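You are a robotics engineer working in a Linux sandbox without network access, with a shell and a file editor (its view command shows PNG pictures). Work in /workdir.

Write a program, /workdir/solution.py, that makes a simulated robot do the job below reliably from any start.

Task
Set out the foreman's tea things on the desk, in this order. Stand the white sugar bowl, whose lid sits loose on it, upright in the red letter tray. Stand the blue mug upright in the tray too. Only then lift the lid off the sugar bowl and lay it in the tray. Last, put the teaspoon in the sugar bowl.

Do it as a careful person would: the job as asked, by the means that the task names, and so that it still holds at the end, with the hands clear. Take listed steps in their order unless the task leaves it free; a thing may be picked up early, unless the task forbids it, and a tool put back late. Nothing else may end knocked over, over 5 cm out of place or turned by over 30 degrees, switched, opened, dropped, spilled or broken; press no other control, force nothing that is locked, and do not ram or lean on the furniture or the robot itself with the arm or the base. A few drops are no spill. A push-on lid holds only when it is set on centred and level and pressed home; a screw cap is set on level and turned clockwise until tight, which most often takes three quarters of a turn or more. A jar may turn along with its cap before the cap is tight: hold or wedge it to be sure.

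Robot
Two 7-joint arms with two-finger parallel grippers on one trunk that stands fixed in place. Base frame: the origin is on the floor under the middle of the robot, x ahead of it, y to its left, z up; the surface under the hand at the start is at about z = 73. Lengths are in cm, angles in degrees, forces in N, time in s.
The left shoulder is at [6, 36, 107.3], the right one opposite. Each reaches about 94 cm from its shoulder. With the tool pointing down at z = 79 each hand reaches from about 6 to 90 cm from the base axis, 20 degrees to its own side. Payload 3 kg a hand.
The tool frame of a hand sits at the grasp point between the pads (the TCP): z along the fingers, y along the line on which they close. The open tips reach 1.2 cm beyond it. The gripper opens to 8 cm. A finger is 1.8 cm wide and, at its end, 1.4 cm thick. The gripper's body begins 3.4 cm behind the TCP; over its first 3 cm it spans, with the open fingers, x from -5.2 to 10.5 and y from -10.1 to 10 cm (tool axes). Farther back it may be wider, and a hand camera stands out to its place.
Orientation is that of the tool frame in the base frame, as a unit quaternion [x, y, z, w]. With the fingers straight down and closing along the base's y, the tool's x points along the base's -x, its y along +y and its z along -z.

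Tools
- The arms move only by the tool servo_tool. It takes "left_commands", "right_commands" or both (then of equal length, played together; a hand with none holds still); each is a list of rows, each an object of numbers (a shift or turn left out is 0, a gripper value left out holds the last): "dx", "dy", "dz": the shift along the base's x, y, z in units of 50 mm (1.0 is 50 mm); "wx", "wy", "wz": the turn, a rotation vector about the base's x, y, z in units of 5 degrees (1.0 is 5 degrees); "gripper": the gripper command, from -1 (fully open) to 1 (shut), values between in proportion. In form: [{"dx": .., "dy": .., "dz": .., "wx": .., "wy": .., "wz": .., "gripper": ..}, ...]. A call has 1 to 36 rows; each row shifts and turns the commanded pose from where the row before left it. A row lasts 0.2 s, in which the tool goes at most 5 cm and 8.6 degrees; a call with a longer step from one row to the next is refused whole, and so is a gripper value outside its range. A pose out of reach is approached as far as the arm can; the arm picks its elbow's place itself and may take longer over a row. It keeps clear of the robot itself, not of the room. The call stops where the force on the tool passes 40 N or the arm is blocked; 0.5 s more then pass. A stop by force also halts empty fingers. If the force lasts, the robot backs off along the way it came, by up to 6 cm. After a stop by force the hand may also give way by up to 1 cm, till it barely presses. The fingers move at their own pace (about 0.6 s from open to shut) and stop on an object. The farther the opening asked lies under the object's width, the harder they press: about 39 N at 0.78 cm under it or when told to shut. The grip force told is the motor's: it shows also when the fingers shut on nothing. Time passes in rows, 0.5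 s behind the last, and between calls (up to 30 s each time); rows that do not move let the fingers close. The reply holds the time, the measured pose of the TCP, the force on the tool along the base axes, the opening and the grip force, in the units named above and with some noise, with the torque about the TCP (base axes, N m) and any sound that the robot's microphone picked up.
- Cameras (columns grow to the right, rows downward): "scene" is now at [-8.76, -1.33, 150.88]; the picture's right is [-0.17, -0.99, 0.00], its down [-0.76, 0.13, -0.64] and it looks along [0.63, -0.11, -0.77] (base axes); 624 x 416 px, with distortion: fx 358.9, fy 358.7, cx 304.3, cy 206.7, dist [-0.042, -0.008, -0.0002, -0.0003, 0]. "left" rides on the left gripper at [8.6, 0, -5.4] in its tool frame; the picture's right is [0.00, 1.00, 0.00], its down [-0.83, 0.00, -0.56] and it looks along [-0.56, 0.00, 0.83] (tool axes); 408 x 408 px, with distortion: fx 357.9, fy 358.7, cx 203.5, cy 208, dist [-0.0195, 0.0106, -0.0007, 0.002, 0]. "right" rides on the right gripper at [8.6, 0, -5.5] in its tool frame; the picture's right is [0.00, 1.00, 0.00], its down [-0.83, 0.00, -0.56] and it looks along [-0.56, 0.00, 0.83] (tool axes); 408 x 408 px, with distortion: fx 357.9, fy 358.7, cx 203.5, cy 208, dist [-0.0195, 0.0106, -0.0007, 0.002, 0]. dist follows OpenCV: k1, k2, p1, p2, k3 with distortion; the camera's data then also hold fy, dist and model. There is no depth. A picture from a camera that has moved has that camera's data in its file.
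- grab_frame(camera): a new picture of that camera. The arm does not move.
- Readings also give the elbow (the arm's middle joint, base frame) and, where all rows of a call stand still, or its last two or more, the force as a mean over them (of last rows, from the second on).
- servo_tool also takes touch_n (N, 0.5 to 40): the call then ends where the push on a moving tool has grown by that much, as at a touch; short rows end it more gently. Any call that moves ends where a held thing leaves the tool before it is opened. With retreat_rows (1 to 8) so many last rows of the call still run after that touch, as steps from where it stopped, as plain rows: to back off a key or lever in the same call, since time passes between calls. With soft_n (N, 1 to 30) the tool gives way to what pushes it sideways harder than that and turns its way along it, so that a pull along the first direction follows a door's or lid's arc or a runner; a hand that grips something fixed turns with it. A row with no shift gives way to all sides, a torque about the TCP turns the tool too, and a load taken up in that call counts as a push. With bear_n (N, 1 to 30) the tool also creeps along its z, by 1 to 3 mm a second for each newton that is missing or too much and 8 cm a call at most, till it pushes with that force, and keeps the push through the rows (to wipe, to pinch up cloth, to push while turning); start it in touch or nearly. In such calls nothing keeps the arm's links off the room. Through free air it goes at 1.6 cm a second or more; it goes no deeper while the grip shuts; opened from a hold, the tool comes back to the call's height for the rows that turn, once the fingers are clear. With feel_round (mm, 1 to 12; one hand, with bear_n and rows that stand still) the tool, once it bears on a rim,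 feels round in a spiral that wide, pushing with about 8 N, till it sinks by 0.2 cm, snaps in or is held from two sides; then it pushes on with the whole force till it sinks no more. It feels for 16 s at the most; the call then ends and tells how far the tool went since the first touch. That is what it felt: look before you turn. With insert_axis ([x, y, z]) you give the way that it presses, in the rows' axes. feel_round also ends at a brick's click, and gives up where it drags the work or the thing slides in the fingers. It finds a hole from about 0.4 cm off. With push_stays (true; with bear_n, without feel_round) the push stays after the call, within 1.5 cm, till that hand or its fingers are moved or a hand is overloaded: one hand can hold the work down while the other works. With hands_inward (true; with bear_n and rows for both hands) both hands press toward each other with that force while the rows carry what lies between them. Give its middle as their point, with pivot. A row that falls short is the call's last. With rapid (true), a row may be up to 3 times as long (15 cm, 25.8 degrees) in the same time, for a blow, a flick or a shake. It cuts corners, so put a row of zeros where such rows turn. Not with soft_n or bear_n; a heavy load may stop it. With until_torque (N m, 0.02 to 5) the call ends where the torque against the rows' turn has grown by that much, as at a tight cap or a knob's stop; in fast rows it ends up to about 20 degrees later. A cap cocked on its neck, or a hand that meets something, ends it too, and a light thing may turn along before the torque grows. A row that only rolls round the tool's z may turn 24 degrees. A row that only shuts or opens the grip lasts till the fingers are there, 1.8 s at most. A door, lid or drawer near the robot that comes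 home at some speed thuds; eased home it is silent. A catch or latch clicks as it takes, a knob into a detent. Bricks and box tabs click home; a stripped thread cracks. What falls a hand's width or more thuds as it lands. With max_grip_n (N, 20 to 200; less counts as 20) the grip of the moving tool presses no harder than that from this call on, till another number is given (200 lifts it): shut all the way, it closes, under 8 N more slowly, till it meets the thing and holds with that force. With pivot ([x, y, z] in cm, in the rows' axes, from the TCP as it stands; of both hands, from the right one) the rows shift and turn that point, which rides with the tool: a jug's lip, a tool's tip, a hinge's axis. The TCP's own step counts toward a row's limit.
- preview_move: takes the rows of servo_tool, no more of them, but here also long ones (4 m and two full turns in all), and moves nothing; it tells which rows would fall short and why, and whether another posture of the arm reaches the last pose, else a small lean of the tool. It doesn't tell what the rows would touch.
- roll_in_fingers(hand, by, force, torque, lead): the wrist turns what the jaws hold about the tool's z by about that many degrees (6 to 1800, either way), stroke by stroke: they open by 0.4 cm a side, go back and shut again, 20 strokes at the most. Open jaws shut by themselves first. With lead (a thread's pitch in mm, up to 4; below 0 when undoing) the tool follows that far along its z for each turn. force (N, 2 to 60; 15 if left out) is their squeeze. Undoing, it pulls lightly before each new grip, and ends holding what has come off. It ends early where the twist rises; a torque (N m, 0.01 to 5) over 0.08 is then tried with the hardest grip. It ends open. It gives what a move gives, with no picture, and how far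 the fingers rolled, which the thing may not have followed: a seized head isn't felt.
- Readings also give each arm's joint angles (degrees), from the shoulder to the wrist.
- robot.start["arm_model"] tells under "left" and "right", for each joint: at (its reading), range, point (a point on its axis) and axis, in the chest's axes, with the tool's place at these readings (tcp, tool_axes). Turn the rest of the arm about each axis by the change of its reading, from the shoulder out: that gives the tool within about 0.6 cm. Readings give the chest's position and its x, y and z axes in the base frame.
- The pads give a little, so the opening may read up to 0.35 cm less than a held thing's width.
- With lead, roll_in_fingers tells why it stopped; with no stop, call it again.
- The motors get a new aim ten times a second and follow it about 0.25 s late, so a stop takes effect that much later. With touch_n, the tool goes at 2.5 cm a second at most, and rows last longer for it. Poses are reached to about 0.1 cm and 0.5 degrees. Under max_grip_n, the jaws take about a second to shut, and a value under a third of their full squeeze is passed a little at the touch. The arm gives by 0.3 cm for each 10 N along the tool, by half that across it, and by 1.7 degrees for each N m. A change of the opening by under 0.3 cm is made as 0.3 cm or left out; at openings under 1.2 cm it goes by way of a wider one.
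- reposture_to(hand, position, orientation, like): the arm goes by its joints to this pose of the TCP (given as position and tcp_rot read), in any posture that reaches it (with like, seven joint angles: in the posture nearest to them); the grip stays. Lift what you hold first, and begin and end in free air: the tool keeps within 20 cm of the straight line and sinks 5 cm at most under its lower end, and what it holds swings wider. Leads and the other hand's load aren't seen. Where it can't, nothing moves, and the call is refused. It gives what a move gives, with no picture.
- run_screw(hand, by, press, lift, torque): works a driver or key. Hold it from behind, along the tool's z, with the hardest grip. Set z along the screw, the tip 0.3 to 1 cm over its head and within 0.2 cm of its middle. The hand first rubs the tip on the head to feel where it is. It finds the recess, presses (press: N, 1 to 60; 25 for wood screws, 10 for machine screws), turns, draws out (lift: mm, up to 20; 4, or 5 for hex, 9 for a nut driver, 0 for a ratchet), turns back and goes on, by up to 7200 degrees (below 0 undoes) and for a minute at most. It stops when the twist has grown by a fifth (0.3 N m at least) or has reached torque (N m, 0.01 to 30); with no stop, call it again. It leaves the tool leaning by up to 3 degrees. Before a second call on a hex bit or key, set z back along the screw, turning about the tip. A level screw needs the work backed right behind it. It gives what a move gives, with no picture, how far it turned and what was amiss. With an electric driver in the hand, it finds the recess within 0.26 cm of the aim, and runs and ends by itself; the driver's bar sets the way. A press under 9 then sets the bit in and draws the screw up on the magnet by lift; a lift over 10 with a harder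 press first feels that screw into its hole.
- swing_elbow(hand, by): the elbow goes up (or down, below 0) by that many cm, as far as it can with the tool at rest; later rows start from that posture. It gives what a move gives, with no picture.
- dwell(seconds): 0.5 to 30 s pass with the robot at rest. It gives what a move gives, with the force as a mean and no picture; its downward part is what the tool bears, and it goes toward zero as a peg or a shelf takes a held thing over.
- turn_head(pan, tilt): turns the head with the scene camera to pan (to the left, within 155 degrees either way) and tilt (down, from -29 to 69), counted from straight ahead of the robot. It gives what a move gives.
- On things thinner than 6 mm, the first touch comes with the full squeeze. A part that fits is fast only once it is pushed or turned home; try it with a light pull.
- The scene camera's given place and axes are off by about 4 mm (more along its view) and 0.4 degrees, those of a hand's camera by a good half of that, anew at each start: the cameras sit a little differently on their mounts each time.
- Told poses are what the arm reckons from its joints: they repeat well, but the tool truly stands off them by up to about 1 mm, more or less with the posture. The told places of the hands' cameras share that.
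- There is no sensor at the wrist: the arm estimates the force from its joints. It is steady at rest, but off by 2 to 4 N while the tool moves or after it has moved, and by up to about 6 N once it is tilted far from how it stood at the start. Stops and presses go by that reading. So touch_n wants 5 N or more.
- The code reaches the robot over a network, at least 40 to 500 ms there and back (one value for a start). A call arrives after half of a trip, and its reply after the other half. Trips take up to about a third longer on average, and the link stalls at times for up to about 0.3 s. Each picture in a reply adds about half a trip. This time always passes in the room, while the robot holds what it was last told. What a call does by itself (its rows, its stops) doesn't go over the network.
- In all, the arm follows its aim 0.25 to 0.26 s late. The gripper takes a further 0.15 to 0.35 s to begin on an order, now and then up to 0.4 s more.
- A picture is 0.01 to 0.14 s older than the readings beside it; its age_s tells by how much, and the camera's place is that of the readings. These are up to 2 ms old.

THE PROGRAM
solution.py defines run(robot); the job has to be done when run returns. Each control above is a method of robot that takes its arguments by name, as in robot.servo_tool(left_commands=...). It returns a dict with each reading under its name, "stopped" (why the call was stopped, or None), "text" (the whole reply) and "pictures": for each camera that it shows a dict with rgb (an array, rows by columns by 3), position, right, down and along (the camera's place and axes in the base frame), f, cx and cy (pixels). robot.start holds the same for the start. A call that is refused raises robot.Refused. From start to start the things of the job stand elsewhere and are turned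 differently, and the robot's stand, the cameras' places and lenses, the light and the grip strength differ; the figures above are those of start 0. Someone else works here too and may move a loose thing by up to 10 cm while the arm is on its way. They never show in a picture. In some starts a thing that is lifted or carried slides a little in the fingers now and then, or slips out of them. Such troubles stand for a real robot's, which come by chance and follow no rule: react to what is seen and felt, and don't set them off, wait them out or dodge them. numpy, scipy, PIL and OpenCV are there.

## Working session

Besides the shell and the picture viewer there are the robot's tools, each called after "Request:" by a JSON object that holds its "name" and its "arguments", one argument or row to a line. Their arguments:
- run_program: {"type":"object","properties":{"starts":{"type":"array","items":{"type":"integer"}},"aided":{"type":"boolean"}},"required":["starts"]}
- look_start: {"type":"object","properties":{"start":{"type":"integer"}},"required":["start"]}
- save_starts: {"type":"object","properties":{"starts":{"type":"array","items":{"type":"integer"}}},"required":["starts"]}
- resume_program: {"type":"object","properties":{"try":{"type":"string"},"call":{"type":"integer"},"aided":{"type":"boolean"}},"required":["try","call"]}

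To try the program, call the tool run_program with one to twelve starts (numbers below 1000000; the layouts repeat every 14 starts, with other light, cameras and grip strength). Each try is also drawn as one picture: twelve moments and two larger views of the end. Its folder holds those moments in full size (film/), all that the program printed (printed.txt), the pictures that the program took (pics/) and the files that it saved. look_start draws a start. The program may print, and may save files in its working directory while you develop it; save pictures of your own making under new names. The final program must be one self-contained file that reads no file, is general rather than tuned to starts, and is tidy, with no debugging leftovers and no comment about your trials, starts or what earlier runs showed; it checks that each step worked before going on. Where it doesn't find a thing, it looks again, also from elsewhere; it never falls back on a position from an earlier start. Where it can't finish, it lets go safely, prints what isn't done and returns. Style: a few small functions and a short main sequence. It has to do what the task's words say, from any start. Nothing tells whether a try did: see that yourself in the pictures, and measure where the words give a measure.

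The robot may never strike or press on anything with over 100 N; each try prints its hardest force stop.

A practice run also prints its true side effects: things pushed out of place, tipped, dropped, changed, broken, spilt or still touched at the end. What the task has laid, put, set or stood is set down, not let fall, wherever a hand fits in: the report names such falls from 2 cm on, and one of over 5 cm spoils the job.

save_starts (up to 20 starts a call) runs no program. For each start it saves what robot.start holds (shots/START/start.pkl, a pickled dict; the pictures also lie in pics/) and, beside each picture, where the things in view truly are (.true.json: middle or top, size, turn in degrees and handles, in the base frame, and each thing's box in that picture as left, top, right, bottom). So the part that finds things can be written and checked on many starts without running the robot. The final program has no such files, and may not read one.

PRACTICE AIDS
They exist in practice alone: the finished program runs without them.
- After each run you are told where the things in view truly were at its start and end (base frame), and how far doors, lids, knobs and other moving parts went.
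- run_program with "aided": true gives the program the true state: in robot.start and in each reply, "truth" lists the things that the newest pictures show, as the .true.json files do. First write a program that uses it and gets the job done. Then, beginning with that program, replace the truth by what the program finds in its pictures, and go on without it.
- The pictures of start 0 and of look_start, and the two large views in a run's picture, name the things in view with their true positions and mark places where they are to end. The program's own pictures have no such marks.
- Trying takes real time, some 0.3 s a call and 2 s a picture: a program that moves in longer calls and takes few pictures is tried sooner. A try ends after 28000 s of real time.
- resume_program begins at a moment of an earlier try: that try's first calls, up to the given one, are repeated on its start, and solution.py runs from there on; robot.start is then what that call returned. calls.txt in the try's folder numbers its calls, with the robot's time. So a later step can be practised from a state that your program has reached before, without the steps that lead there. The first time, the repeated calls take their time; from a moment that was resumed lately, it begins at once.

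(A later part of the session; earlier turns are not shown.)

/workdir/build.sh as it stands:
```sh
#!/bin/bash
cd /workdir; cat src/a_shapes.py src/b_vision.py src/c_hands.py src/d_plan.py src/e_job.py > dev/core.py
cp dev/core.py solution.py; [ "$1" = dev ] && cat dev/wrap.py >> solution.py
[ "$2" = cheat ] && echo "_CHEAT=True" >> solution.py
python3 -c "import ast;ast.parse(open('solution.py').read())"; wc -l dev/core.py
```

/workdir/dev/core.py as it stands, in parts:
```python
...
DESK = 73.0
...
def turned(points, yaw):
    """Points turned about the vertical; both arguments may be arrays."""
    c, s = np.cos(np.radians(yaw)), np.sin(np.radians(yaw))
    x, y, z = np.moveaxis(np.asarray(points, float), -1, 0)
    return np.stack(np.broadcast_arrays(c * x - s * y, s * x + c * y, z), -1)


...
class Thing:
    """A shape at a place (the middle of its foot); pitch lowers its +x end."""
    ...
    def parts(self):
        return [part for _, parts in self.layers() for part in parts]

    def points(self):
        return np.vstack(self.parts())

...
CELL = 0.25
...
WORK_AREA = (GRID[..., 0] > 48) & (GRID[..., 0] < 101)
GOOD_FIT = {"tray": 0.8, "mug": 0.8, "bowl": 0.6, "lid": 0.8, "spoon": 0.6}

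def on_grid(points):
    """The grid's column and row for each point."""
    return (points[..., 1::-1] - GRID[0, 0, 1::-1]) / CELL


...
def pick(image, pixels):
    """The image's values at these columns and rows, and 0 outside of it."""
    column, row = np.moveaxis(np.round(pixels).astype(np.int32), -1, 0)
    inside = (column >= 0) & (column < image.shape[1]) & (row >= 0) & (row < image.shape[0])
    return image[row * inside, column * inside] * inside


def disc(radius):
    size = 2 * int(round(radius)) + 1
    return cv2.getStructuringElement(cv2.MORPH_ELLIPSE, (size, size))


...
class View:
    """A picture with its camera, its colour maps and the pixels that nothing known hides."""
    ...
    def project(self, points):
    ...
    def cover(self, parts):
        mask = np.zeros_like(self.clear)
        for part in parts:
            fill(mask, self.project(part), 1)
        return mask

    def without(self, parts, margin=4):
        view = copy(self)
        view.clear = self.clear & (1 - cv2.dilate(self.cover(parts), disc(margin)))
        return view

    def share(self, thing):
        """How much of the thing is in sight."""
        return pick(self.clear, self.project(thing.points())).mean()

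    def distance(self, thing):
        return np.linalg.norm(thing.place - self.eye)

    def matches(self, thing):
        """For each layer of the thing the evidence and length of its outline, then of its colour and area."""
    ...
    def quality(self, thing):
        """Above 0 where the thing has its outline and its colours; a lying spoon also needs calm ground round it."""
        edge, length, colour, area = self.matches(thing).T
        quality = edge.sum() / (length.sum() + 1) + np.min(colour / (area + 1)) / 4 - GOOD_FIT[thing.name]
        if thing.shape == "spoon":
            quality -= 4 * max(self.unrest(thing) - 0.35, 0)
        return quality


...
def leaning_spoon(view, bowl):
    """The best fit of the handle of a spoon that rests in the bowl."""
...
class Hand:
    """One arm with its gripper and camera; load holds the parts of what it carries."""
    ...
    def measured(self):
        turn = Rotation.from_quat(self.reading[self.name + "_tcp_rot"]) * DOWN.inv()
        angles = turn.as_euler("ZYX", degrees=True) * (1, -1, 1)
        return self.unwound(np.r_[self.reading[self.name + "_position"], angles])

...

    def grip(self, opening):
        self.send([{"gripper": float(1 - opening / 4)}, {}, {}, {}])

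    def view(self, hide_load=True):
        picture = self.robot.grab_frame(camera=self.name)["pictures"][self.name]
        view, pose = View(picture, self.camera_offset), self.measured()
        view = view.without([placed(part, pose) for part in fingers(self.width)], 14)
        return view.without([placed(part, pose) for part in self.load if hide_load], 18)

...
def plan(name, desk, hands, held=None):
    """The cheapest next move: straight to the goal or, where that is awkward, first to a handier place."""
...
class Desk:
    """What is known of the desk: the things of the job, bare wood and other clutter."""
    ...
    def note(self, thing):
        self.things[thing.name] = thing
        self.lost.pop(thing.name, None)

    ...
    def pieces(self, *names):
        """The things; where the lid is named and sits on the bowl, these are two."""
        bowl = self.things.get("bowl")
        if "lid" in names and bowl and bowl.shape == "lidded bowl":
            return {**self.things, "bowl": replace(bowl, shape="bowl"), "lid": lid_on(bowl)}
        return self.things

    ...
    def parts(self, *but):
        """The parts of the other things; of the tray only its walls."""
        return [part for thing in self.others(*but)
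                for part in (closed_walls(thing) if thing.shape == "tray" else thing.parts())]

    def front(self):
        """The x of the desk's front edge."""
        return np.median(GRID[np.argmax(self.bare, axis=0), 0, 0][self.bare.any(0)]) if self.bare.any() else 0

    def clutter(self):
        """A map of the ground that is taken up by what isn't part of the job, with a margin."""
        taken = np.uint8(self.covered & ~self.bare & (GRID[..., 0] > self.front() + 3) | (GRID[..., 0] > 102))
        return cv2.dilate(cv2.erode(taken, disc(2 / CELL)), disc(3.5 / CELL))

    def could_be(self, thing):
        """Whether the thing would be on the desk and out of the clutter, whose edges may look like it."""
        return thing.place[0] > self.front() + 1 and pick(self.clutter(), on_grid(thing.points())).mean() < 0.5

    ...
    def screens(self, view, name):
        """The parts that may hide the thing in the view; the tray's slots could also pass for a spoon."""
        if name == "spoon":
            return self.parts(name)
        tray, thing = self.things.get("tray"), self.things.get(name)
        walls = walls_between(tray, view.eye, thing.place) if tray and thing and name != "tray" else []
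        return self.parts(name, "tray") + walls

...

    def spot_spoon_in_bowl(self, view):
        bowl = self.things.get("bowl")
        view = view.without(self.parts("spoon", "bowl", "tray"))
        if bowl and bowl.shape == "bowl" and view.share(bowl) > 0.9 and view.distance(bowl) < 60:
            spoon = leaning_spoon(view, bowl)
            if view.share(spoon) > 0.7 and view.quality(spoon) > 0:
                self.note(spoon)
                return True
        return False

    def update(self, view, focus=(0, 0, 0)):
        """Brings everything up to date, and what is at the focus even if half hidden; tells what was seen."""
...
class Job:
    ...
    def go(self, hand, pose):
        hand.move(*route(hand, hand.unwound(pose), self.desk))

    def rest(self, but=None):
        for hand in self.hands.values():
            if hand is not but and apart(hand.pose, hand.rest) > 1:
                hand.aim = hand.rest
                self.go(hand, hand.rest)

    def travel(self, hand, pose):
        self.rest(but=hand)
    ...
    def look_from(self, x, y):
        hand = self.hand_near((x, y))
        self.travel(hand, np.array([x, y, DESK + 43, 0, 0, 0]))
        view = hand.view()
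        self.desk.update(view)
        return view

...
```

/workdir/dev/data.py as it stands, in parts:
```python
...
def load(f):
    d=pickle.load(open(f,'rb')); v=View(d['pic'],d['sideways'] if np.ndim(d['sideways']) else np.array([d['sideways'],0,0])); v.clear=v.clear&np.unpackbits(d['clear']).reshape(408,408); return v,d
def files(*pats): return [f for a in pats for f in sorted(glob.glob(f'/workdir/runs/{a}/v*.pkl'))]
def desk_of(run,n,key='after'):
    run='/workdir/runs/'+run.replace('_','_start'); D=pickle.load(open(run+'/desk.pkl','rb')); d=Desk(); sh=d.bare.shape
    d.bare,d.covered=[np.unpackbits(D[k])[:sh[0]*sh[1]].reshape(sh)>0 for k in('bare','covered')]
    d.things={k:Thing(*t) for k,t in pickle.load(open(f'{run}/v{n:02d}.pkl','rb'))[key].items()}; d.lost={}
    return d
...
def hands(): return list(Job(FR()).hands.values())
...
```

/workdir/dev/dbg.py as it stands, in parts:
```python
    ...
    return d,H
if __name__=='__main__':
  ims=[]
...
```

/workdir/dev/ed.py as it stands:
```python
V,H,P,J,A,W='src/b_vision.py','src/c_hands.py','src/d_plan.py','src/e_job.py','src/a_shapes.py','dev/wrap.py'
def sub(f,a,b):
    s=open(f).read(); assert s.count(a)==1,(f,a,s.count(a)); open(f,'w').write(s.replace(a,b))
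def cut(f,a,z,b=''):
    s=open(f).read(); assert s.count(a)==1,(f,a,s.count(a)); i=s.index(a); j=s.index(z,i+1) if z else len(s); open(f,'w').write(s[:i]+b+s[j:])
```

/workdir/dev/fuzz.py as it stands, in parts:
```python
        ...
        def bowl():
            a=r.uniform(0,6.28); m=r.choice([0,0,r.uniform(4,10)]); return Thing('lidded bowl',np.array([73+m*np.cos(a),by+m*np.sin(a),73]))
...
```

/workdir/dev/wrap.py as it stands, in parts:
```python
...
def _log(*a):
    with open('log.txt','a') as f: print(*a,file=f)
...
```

```bash
cd /workdir; python3 - <<'E'
import glob,re,numpy as np,pickle
s=pickle.load(open('/workdir/shots/0/start.pkl','rb')); print(np.round(s['arm_model']['left']['range']).tolist()); print([k for k in s if 'left' in k])
for f in sorted(glob.glob('runs/02[024]*/log.txt')):
    J={'l':[],'r':[]}
    for l in open(f):
        m=re.match(r'  [\d.]+ ([lr]) n=.* j=(\[.*?\])',l)
        if m: J[m[1]].append(eval(m[2]))
    print(f[5:-8],*[f"{k}: |j1| {np.abs(np.array(v)[:,0]).max():3d} j2 {np.array(v)[:,1].min():4d}..{np.array(v)[:,1].max():3d} |j3| {np.abs(np.array(v)[:,2]).max():3d}  " for k,v in J.items()])
E
awk '/^LOOK/{n=$2} n<=15' runs/024_start48/log.txt | grep ' l n=' | sed -e 's/, /,/g' -e 's/ F=\[[^]]*\]//' -e 's/STOP.*//' -e 's/\.[0-9]*//g' -e 's/ w=[0-9]*//' | awk 'NR<=8||$3!="n=4"&&$4!="T"' | cut -c1-100
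```

```text
[[-164.0, 164.0], [-99.0, 99.0], [-164.0, 164.0], [6.0, 174.0], [-164.0, 164.0], [-33.0, 179.0], [-209.0, 119.0]]
['left_position', 'left_tcp_rot', 'left_force', 'left_torque', 'left_grip_width', 'left_grip_force', 'left_joint angles', 'left_elbow']
020_start19 l: |j1|  45 j2  -40.. 77 |j3|  30   r: |j1|  26 j2  -38.. 58 |j3|  30  
020_start24 l: |j1|  68 j2  -40.. 67 |j3|  27   r: |j1|  32 j2  -36.. 76 |j3|  34  
020_start25 l: |j1|  63 j2  -48.. 55 |j3|  42   r: |j1|  34 j2  -35.. 58 |j3|  30  
020_start26 l: |j1|  60 j2  -46.. 52 |j3|  40   r: |j1|  27 j2  -36.. 71 |j3|  28  
020_start27 l: |j1|  52 j2  -41.. 60 |j3|  32   r: |j1|  31 j2  -36.. 66 |j3|  28  
020_start28 l: |j1|  36 j2  -38.. 47 |j3|  24   r: |j1|  24 j2  -37.. 58 |j3|  21  
020_start29 l: |j1|  48 j2  -43.. 59 |j3|  36   r: |j1|  28 j2  -36.. 66 |j3|  28  
020_start30 l: |j1| 123 j2  -42.. 61 |j3| 146   r: |j1|  33 j2  -36.. 66 |j3|  31  
022_start31 l: |j1|  28 j2  -36.. 66 |j3|  47   r: |j1|  24 j2  -37.. 65 |j3|  24  
022_start32 l: |j1| 155 j2  -64.. 72 |j3| 130   r: |j1|  15 j2  -36.. 51 |j3|  18  
022_start33 l: |j1|  46 j2  -40.. 77 |j3|  28   r: |j1|  26 j2  -38.. 58 |j3|  32  
022_start34 l: |j1|  58 j2  -45.. 57 |j3|  39   r: |j1|  20 j2  -37.. 56 |j3|  24  
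022_start35 l: |j1|  66 j2  -50.. 68 |j3|  44   r: |j1|  11 j2  -36.. 48 |j3|  18  
022_start36 l: |j1|  44 j2  -40.. 53 |j3|  29   r: |j1|  45 j2  -37.. 65 |j3|  22  
022_start37 l: |j1|  27 j2  -36.. 57 |j3|  33   r: |j1|  17 j2  -37.. 52 |j3|  17  
022_start38 l: |j1|  73 j2  -42.. 68 |j3|  33   r: |j1|  30 j2  -36.. 76 |j3|  39  
022_start39 l: |j1|  61 j2  -46.. 54 |j3|  40   r: |j1|  36 j2  -36.. 58 |j3|  31  
022_start40 l: |j1|  59 j2  -46.. 52 |j3|  40   r: |j1|  27 j2  -36.. 71 |j3|  30  
024_start46 l: |j1|  40 j2  -38.. 73 |j3|  26   r: |j1|  19 j2  -37.. 55 |j3|  18  
024_start48 l: |j1| 164 j2  -99.. 66 |j3| 136   r: |j1|  40 j2  -38.. 58 |j3|  37  
  3 l n=4  [46,26,101,0,-0,0] j=[6,-19,7,148,3,51,11]  
  6 l n=4  [46,26,101,0,-0,0] j=[6,-19,7,148,3,51,11]  
  18 l n=7  [53,45,116,-0,0,-0] j=[-3,-13,-7,120,-2,73,-10]  
  25 l n=8  [54,14,115,0,-0,0] j=[10,-7,13,113,1,74,23]  
  30 l n=9  [39,47,108,-0,0,-0] j=[-5,-36,-12,151,-7,65,-12]  
  48 l n=13  [71,12,89,-74,10,0] j=[15,35,4,97,8,43,-62]  
  51 l n=2  [72,10,86,-74,10,0] j=[16,40,4,94,8,41,-61]  
  54 l n=1  [72,10,86,-74,10,0] j=[16,40,4,94,8,41,-61]  
  59 l n=5  [72,8,79,-74,10,0] j=[18,49,5,88,7,37,-60]  
  67 l n=3  [72,8,80,-74,9,-0] j=[19,48,4,89,9,38,-61]  
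  71 l n=12  [59,-19,82,-20,10,0] j=[55,54,-11,77,6,41,24]  
  81 l n=5  [56,-18,79,-20,10,0] j=[58,52,-12,84,8,36,24]  
  85 l n=6  [54,-14,97,-45,0,-0] j=[51,32,-7,87,4,61,-2]  
  91 l n=16  [40,47,107,-0,0,0] j=[18,-41,-32,150,-22,68,2]  
  103 l n=8  [65,42,90,-31,14,-0] j=[32,22,-39,124,44,34,-71]  
  109 l n=2  [67,41,86,-31,15,-0] j=[28,30,-33,118,50,32,-74]  
  112 l n=1  [67,41,86,-33,15,-0] j=[27,30,-33,118,50,32,-76]  
  121 l n=3  [67,41,82,-33,15,-0] j=[25,35,-30,117,55,30,-80]  
  127 l n=18  [70,-11,89,-10,15,-0] j=[65,58,-42,72,36,49,12]  
  142 l n=7  [62,-9,98,-38,-0,0] j=[67,42,-40,80,27,68,-14]  
  147 l n=16  [39,46,107,0,0,0] j=[40,-55,-48,148,-38,78,16]  
```

```bash
cd /workdir; PYTHONPATH=dev python3 - <<'E'
from ed import *
sub(H,'''    def grip(self, opening):''','''    def raise_elbow(self):
        """Undoes the elbow's drift to the side, which brings the shoulder near its stops."""
        if abs(self.reading[self.name + "_joint angles"][2]) > 15:
            with suppress(self.robot.Refused):
                self.reading = self.robot.swing_elbow(hand=self.name, by=30)

    def grip(self, opening):''')
sub(J,'''                self.go(hand, hand.rest)
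''','''                self.go(hand, hand.rest)
                hand.raise_elbow()
''')
sub(J,'''DESK + 43, 0, 0, 0]))
''','''DESK + 43, 0, 0, 0]))
        hand.raise_elbow()
''')
E
./build.sh dev; grep CAL runs/024_start46/log.txt; cat runs/023_start46/pics/184_left.json; cd dev; cat > rp.py <<'E'
from data import *
import json,re
from PIL import Image
OFF={l.split()[1]:np.array(l.split('[')[1].split(']')[0].split(),float) for l in open('../runs/024_start46/log.txt') if l.startswith('CAL')}
def vw(n,run='023_start46'):
    f=glob.glob(f'../runs/{run}/pics/{n:03d}_*.json')[0]; j=json.load(open(f)); j['rgb']=np.array(Image.open(f[:-4]+'png').convert('RGB'))
    for k in ('position','right','down','along'): j[k]=np.array(j[k])
    v=View(j,OFF[f.split('_')[-1][:-5]]); v.clear[300:,:75]=0; v.clear[300:,300:]=0; return v
def desk():
    d=desk_of('024_46',4); T=d.things
    T['bowl']=Thing('bowl',np.array([61.2,-12,73.4])); T['mug']=Thing('mug',np.array([70.7,-16.1,73.4])-turned((1.9,0,0),73),73); T['lid']=Thing('lid',np.array([80.8,-13.9,73.4])); del T['spoon']; d.lost={'spoon':None}; return d
if __name__=='__main__':
    ims=[]
    for n in (136,137,184,188,190,199,203,205,209,212,220,223):
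        d=desk(); v=vw(n); d.update(v); s=d.things.get('spoon'); b=d.things.get('bowl'); im=v.rgb.copy()
        w=v.without(d.parts('spoon','bowl','tray')); ls=leaning_spoon(w,b)
        print(n,s and (s.shape,s.place.round(1),round(s.yaw),round(v.without(d.screens(v,'spoon')).quality(s),2)),'| bowl share',round(w.share(b),2),'dist',round(w.distance(b)),'lean',ls.yaw,round(w.share(ls),2),round(w.quality(ls),2))
        for t in d.things.values():
            if t.name=='spoon': cv2.drawContours(im,cv2.findContours(v.cover(t.parts()),0,1)[0],-1,(0,255,0),1)
        cv2.putText(im,str(n),(5,15),0,.5,(255,255,0),1); ims.append(im)
    cv2.imwrite('v.png',np.vstack([np.hstack(ims[i:i+4]) for i in (0,4,8)])[...,::-1])
E
python3 rp.py
```

```text
1135 dev/core.py
CAL left [-0.15  -0.051  0.748]
CAL right [ 0.17   0.011 -0.553]
{"position": [47.46, -3.63, 103.45], "right": [0.6904, 0.7235, -0.0017], "down": [0.599, -0.5703, 0.5621], "along": [0.4057, -0.3891, -0.827], "f": 357.9, "cx": 203.5, "cy": 208.0, "fy": 358.7, "dist": [-0.0195, 0.0106, -0.0007, 0.002, 0], "model": "radial", "age_s": 0.034}136 ('spoon', array([69.6,  8.5, 73. ]), 199, np.float64(0.23)) | bowl share 0.99 dist 52 lean 126.0 0.3 -0.89
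137 ('spoon', array([69.7,  8.5, 73. ]), 200, np.float64(0.23)) | bowl share 0.99 dist 52 lean 121.5 0.3 -0.91
184 None | bowl share 0.9 dist 33 lean 31.5 1.0 0.18
188 ('leaning spoon', array([ 58.7, -14.6,  78.8]), 32, np.float64(0.29)) | bowl share 0.99 dist 52 lean 31.5 1.0 0.01
190 None | bowl share 1.0 dist 36 lean 45.0 1.0 -0.22
199 ('leaning spoon', array([ 58.7, -14.6,  78.8]), 32, np.float64(0.45)) | bowl share 0.99 dist 51 lean 31.5 1.0 0.02
203 None | bowl share 0.56 dist 49 lean 363.0 0.1 -0.19
205 None | bowl share 0.95 dist 55 lean 48.0 1.0 -0.28
209 ('spoon', array([97.6, 16.3, 73. ]), 259, np.float64(0.01)) | bowl share 0.0 dist 65 lean -9.0 0.0 -0.6
212 None | bowl share 1.0 dist 52 lean 31.5 1.0 -0.0
220 None | bowl share 0.38 dist 57 lean 268.5 0.7 -0.38
223 ('leaning spoon', array([ 58.7, -14.5,  78.8]), 33, np.float64(0.37)) | bowl share 0.99 dist 51 lean 33.0 1.0 0.06
```

View /workdir/dev/v.png

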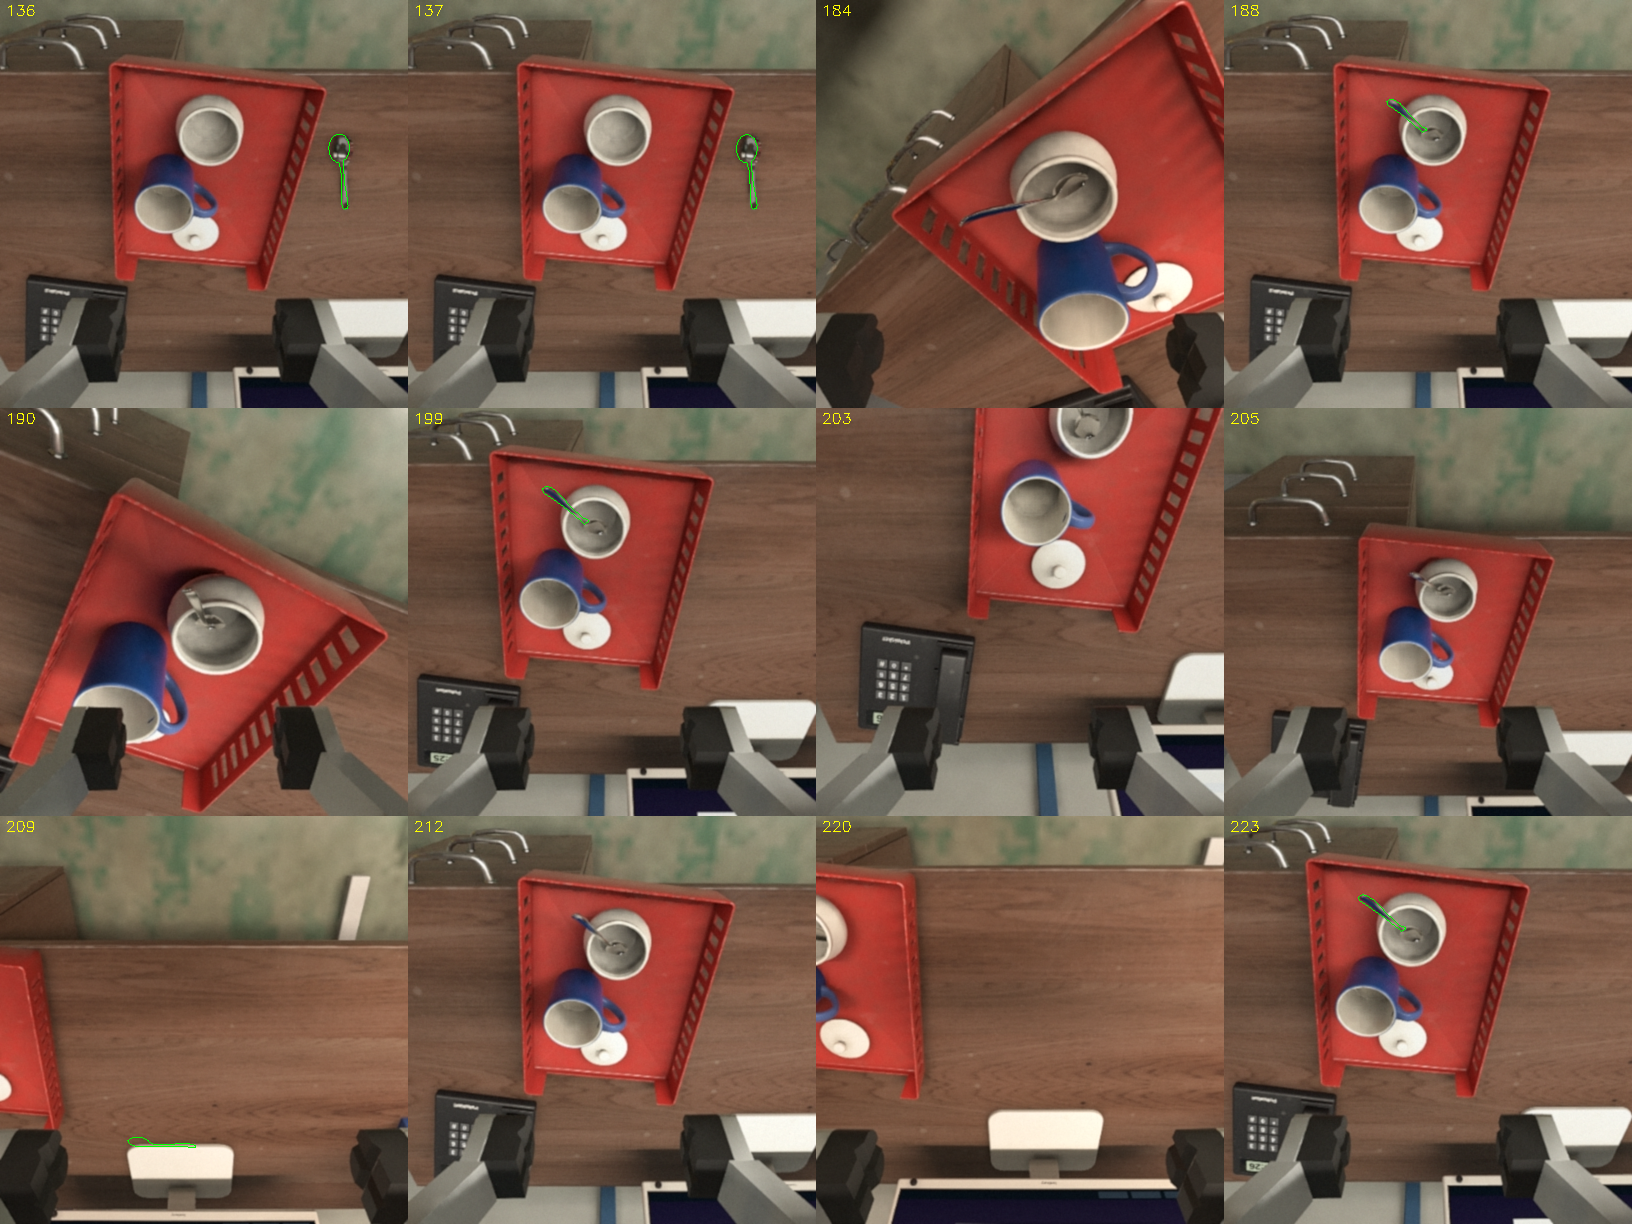

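```bash
cd /workdir/dev; cat > ln2.py <<'E'
from data import *
import multiprocessing as mp
def one(f):
    d=pickle.load(open(f,'rb')); b=d['after'].get('bowl')
    if not b or b[0]!='bowl' or d['held']=='spoon': return
    v,d=load(f); D=Desk(); D.things={k:Thing(*t) for k,t in d['after'].items()}; b=D.things['bowl']
    w=v.without(D.parts('spoon','bowl','tray'))
    if w.share(b)<.6 or w.distance(b)>60: return
    t=[t for t in d['truth'] if t['name']=='teaspoon']; inb=bool(t) and t[0]['centre'][2]>78 and np.hypot(*(t[0]['centre'][:2]-b.place[:2]))<5
    s=leaning_spoon(w,b)
    if w.share(s)>.7: return f[14:],inb,round(w.share(b),2),round(w.distance(b)),round(w.quality(s),2)
if __name__=='__main__':
    with mp.Pool(2) as p: R=[r for r in p.map(one,files('017_*','018_*','019_*','020_*','021_*','022_*','024_*'),8) if r]
    T=sorted([r for r in R if r[1]],key=lambda r:r[4]); F=sorted([r for r in R if not r[1]],key=lambda r:-r[4])
    print(len(T),len(F)); print(*T[:10],sep='\n'); print(); print(*F[:10],sep='\n')
E
python3 ln2.py; python3 - <<'E'
from rp import *
for dx,dy,yaw in ((0,0,199),(.1,0,200),(-.2,-.2,198),(0,-1,199),(0,-2,199)):
    d=desk(); d.note(Thing('spoon',np.array([69.6+dx,8.5+dy,73]),yaw))
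    try: m=plan('spoon',d,hands()); print(round(m.cost,1),m.hold,np.round(m.grasp))
    except Mishap as e: print(e)
d=desk(); s=Thing('spoon',np.array([97.6,16.3,73]),259)
print([pick(cv2.dilate(d.clutter(),disc(m/CELL)),on_grid(s.points())).mean() for m in (0,1,2,3)])
E
```

```text
72 72
('021_start29/v49.pkl', np.True_, np.float64(1.0), 59, np.float64(-0.03))
('019_start20/v31.pkl', np.True_, np.float64(1.0), 60, np.float64(0.0))
('020_start29/v29.pkl', np.True_, np.float64(0.82), 59, np.float64(0.0))
('022_start37/v24.pkl', np.True_, np.float64(0.97), 50, np.float64(0.01))
('022_start36/v32.pkl', np.True_, np.float64(0.8), 58, np.float64(0.02))
('022_start38/v28.pkl', np.True_, np.float64(0.79), 57, np.float64(0.05))
('024_start48/v57.pkl', np.True_, np.float64(0.99), 50, np.float64(0.09))
('018_start15/v35.pkl', np.True_, np.float64(0.81), 59, np.float64(0.12))
('019_start22/v33.pkl', np.True_, np.float64(0.77), 59, np.float64(0.13))
('019_start23/v35.pkl', np.True_, np.float64(1.0), 60, np.float64(0.13))

('020_start28/v27.pkl', False, np.float64(0.79), 41, np.float64(0.25))
('019_start20/v20.pkl', False, np.float64(0.78), 42, np.float64(0.23))
('020_start25/v23.pkl', False, np.float64(0.9), 40, np.float64(-0.03))
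('017_start14/v35.pkl', False, np.float64(0.96), 40, np.float64(-0.04))
('019_start22/v27.pkl', False, np.float64(0.78), 48, np.float64(-0.06))
('019_start25/v27.pkl', False, np.float64(1.0), 40, np.float64(-0.1))
('022_start36/v22.pkl', False, np.float64(0.68), 39, np.float64(-0.11))
('017_start16/v23.pkl', False, np.float64(0.83), 47, np.float64(-0.12))
('018_start4/v20.pkl', False, np.float64(1.0), 33, np.float64(-0.13))
('020_start30/v26.pkl', False, np.float64(0.76), 48, np.float64(-0.28))
8.9 6 [ 72.   9.  74.  54. -30.   0.]
8.8 6 [ 72.   9.  74.  55. -30.   0.]
8.9 6 [ 72.   9.  74.  53. -30.   0.]
0.8 None [ 69.   5.  74. -91.  20.   0.]
1.5 None [ 69.   4.  74. -91.  20.   0.]
[np.float64(0.2986111111111111), np.float64(0.5625), np.float64(0.8819444444444444), np.float64(1.0)]
```

```bash
cd /workdir/dev; python3 - <<'E'
from data import *
ims=[]
for a in ('020_start28/v27','019_start20/v20','020_start25/v23','017_start14/v35','019_start22/v27','021_start29/v49','019_start20/v31','020_start29/v29','022_start37/v24','022_start36/v32'):
    v,d=load(f'../runs/{a}.pkl'); D=Desk(); D.things={k:Thing(*t) for k,t in d['after'].items()}; b=D.things['bowl']
    w=v.without(D.parts('spoon','bowl','tray')); s=leaning_spoon(w,b); print(a,np.round(w.matches(s),0).tolist(),round(w.quality(s),2))
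    c=v.project(b.place+(0,0,6)); r=int(13*v.focal[0]/v.distance(b)); k=130/r
    M=np.array([[k,0,130-k*c[0]],[0,k,130-k*c[1]]]); im=cv2.warpAffine(v.rgb,M,(260,260)); m=cv2.warpAffine(v.cover(s.parts()),M,(260,260))
    cv2.drawContours(im,cv2.findContours(m,0,1)[0],-1,(0,255,0),1); ims.append(im)
cv2.imwrite('v.png',np.vstack([np.hstack(ims[:5]),np.hstack(ims[5:])])[...,::-1])
E
```

```text
020_start28/v27 [[67.0, 96.0, 125.0, 190.0]] 0.25
019_start20/v20 [[61.0, 102.0, 186.0, 193.0]] 0.23
020_start25/v23 [[49.0, 93.0, 37.0, 198.0]] -0.03
017_start14/v35 [[45.0, 87.0, 37.0, 184.0]] -0.04
019_start22/v27 [[44.0, 86.0, 27.0, 161.0]] -0.06
021_start29/v49 [[52.0, 98.0, 37.0, 265.0]] -0.03
019_start20/v31 [[67.0, 114.0, 19.0, 320.0]] 0.0
020_start29/v29 [[57.0, 115.0, 138.0, 318.0]] 0.0
022_start37/v24 [[71.0, 120.0, 35.0, 395.0]] 0.01
022_start36/v32 [[64.0, 120.0, 128.0, 350.0]] 0.02
```

View /workdir/dev/v.png

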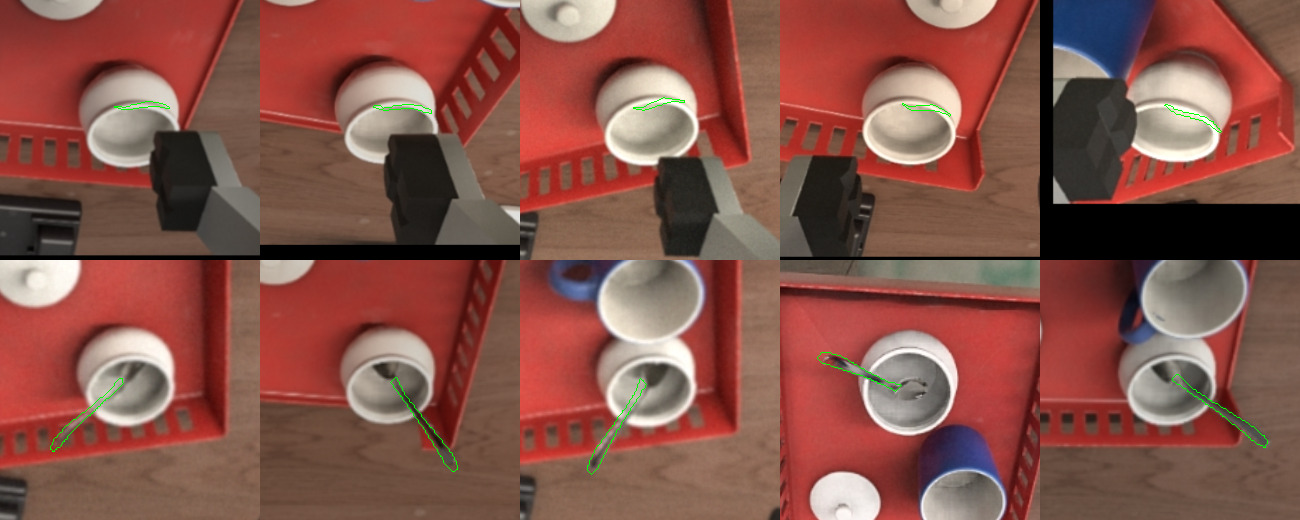

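```bash
cd /workdir; PYTHONPATH=dev python3 - <<'E'
from ed import *
sub(V,'GOOD_FIT = {"tray": 0.8, "mug": 0.8, "bowl": 0.6, "lid": 0.8, "spoon": 0.6}','GOOD_FIT = {"tray": 0.8, "mug": 0.8, "bowl": 0.6, "lidded bowl": 0.6, "lid": 0.8, "spoon": 0.6, "leaning spoon": 0.47}')
sub(V,'GOOD_FIT[thing.name]','GOOD_FIT[thing.shape]')
sub(J,'''    def spot_spoon_in_bowl(self, view):
''','''    def spot_spoon_in_bowl(self, view):
        """Whether a handle is seen to stick out of the bowl, past its rim."""
''')
sub(J,'view.share(bowl) > 0.9 and view.distance(bowl) < 60:','view.share(bowl) > 0.7 and view.distance(bowl) < 62:')
sub(J,'if view.share(spoon) > 0.7 and view.quality(spoon) > 0:','if view.without(bowl.parts()).share(spoon) > 0.3 and view.quality(spoon) > 0:')
sub(J,'''    def clutter(self):''','''    def clutter(self, margin=1.5):''')
sub(J,'disc(3.5 / CELL))','disc((2 + margin) / CELL))')
sub(J,'''        return thing.place[0] > self.front() + 1 and pick(self.clutter(), on_grid(thing.points())).mean() < 0.5''','''        clutter = self.clutter(4.5 if thing.shape == "spoon" else 1.5)
        return thing.place[0] > self.front() + 1 and pick(clutter, on_grid(thing.points())).mean() < 0.5''')
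E
./build.sh dev; cd dev; sed -i 's/if w.share(s)>.7: return/if w.without(b.parts()).share(s)>.3: return/; s/w.share(b)<.6 or w.distance(b)>60/w.share(b)<.7 or w.distance(b)>62/; s/T\[:10\]/T[:5]/; s/F\[:10\]/F[:5]/' ln2.py; python3 ln2.py; python3 rp.py; python3 - <<'E'
from data import *
R=pickle.load(open('sp3.pkl','rb')); D={}; out=[]
for r in R:
    if r[3]<=0 or (r[2] and not r[1]) or r[0].startswith('016'): continue
    run=r[0].split('/')[0].replace('_start','_')
    if run=='021_29': continue
    if run not in D: D[run]=cv2.distanceTransform(1-desk_of(run,4).clutter(0),cv2.DIST_L2,5)*CELL
    out.append((r[1],round(float(pick(D[run],on_grid(np.array([r[9],r[10],0])))),1),r[0],round(r[3],2),round(r[9]),round(r[10])))
print('true nearest',sorted(o for o in out if o[0])[:3]); print('false farthest',sorted((o for o in out if not o[0]),reverse=True)[:6])
E
```

```text
1137 dev/core.py
75 52
('021_start29/v49.pkl', np.True_, np.float64(1.0), 59, np.float64(0.1))
('019_start20/v31.pkl', np.True_, np.float64(1.0), 60, np.float64(0.13))
('020_start29/v29.pkl', np.True_, np.float64(0.82), 59, np.float64(0.13))
('022_start37/v24.pkl', np.True_, np.float64(0.97), 50, np.float64(0.14))
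('022_start36/v32.pkl', np.True_, np.float64(0.8), 58, np.float64(0.15))

('022_start32/v23.pkl', False, np.float64(1.0), 33, np.float64(0.08))
('019_start18/v23.pkl', False, np.float64(1.0), 33, np.float64(0.02))
('021_start29/v36.pkl', False, np.float64(0.85), 40, np.float64(-0.17))
('022_start36/v23.pkl', False, np.float64(0.81), 59, np.float64(-0.26))
('018_start15/v30.pkl', False, np.float64(0.78), 59, np.float64(-0.27))
136 ('spoon', array([69.6,  8.5, 73. ]), 199, np.float64(0.23)) | bowl share 0.99 dist 52 lean 126.0 0.3 -0.76
137 ('spoon', array([69.7,  8.5, 73. ]), 200, np.float64(0.23)) | bowl share 0.99 dist 52 lean 121.5 0.3 -0.78
184 ('leaning spoon', array([ 58.6, -14.3,  78.8]), 32, np.float64(0.54)) | bowl share 0.9 dist 33 lean 31.5 1.0 0.31
188 ('leaning spoon', array([ 58.7, -14.6,  78.8]), 32, np.float64(0.42)) | bowl share 0.99 dist 52 lean 31.5 1.0 0.14
190 None | bowl share 1.0 dist 36 lean 45.0 1.0 -0.09
199 ('leaning spoon', array([ 58.7, -14.6,  78.8]), 32, np.float64(0.58)) | bowl share 0.99 dist 51 lean 31.5 1.0 0.15
203 None | bowl share 0.56 dist 49 lean 363.0 0.1 -0.06
205 None | bowl share 0.95 dist 55 lean 48.0 1.0 -0.15
209 None | bowl share 0.0 dist 65 lean -9.0 0.0 -0.47
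212 ('leaning spoon', array([ 58.7, -14.5,  78.8]), 32, np.float64(0.53)) | bowl share 1.0 dist 52 lean 31.5 1.0 0.13
220 None | bowl share 0.38 dist 57 lean 268.5 0.7 -0.25
223 ('leaning spoon', array([ 58.7, -14.5,  78.8]), 33, np.float64(0.5)) | bowl share 0.99 dist 51 lean 33.0 1.0 0.19
true nearest [(np.True_, 13.5, '019_start23/v25.pkl', np.float64(0.32), 89, 35), (np.True_, 13.5, '019_start23/v26.pkl', np.float64(0.33), 89, 35), (np.True_, 13.5, '019_start23/v27.pkl', np.float64(0.29), 89, 35)]
false farthest [(np.False_, 47.0, '021_start4/v35.pkl', np.float64(0.07), 51, 14), (np.False_, 15.4, '019_start18/v23.pkl', np.float64(0.01), 56, -77), (np.False_, 4.8, '019_start23/v32.pkl', np.float64(0.16), 98, 53), (np.False_, 4.0, '019_start23/v32.pkl', np.float64(0.0), 98, 53), (np.False_, 2.2, '017_start14/v39.pkl', np.float64(0.07), 97, 12), (np.False_, 2.0, '019_start20/v06.pkl', np.float64(0.38), 97, 14)]
```

```bash
cd /workdir/dev; sed -i 's/round(w.quality(s),2)$/round(float(min(w.quality(s),w.without(b.parts()).quality(s))),2),round(float(w.quality(s)),2),round(float(w.without(b.parts()).quality(s)),2)/' ln2.py; python3 ln2.py | sed 's/np\.[a-zA-Z0-9_]*//g'; python3 - <<'E'
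from data import *
ims=[]
for a in ('022_start32/v23','019_start18/v23','021_start29/v36'):
    v,d=load(f'../runs/{a}.pkl'); D=Desk(); D.things={k:Thing(*t) for k,t in d['after'].items()}; b=D.things['bowl']
    w=v.without(D.parts('spoon','bowl','tray')); s=leaning_spoon(w,b)
    c=v.project(b.place+(0,0,6)); r=int(13*v.focal[0]/v.distance(b)); k=130/r
    M=np.array([[k,0,130-k*c[0]],[0,k,130-k*c[1]]]); im=cv2.warpAffine(v.rgb,M,(260,260)); m=cv2.warpAffine(v.cover(s.parts()),M,(260,260))
    cv2.drawContours(im,cv2.findContours(m,0,1)[0],-1,(0,255,0),1); ims.append(im)
cv2.imwrite('v.png',np.hstack(ims)[...,::-1])
E
```

```text
75 52
('021_start29/v49.pkl', , (1.0), 59, 0.1, 0.1, 0.31)
('022_start37/v24.pkl', , (0.97), 50, 0.11, 0.14, 0.11)
('019_start20/v31.pkl', , (1.0), 60, 0.13, 0.13, 0.17)
('020_start29/v29.pkl', , (0.82), 59, 0.13, 0.13, 0.42)
('022_start36/v32.pkl', , (0.8), 58, 0.15, 0.15, 0.51)

('022_start32/v23.pkl', False, (1.0), 33, 0.04, 0.08, 0.04)
('019_start18/v23.pkl', False, (1.0), 33, -0.02, 0.02, -0.02)
('021_start29/v36.pkl', False, (0.85), 40, -0.17, -0.17, 0.09)
('022_start36/v23.pkl', False, (0.81), 59, -0.26, -0.26, 0.06)
('018_start15/v30.pkl', False, (0.78), 59, -0.27, -0.27, 0.08)
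```

View /workdir/dev/v.png

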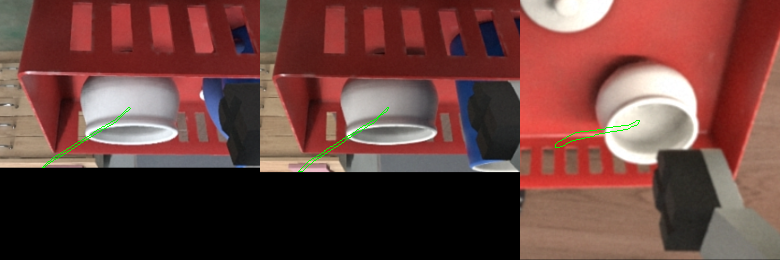

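```bash
cd /workdir; PYTHONPATH=dev python3 - <<'E'
from ed import *
sub(J,'"""Whether a handle is seen to stick out of the bowl, past its rim."""','"""Whether a look from above shows a handle that sticks out of the bowl, past its rim."""')
sub(J,'''        bowl = self.things.get("bowl")
        view = view.without(self.parts("spoon", "bowl", "tray"))
        if bowl and bowl.shape == "bowl" and view.share(bowl) > 0.7 and view.distance(bowl) < 62:''','''        bowl, height = self.things.get("bowl"), view.eye[2] - DESK
        view = view.without(self.parts("spoon", "bowl", "tray"))
        if bowl and bowl.shape == "bowl" and view.share(bowl) > 0.7 and view.distance(bowl) < 1.33 * height:''')
E
cat >> dev/wrap.py <<'E'
_re=Hand.raise_elbow
def _re2(self):
    a=self.reading; _re(self); r=self.reading
    if r is not a: _log('ELBOW',self.name,np.round(a[self.name+'_joint angles']).tolist(),'->',np.round(r[self.name+'_joint angles']).tolist(),np.round(self.measured(),1).tolist(),round(r['clock']-a['clock'],1),r['stopped'])
Hand.raise_elbow=_re2
E
./build.sh dev; cd dev; sed -i 's/w.distance(b)>62/w.distance(b)>1.33*(w.eye[2]-73)/; s/round(float(min(w.quality(s),w.without(b.parts()).quality(s))),2),//' ln2.py; python3 ln2.py | sed 's/np\.[a-zA-Z0-9_]*//g'
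```

```text
1137 dev/core.py
75 49
('021_start29/v49.pkl', , (1.0), 59, 0.1, 0.31)
('019_start20/v31.pkl', , (1.0), 60, 0.13, 0.17)
('020_start29/v29.pkl', , (0.82), 59, 0.13, 0.42)
('022_start37/v24.pkl', , (0.97), 50, 0.14, 0.11)
('022_start36/v32.pkl', , (0.8), 58, 0.15, 0.51)

('022_start36/v23.pkl', False, (0.81), 59, -0.26, 0.06)
('018_start15/v30.pkl', False, (0.78), 59, -0.27, 0.08)
('018_start17/v19.pkl', False, (0.82), 58, -0.27, 0.02)
('020_start29/v19.pkl', False, (0.83), 60, -0.28, 0.05)
('019_start23/v21.pkl', False, (0.96), 39, -0.29, -0.07)
```

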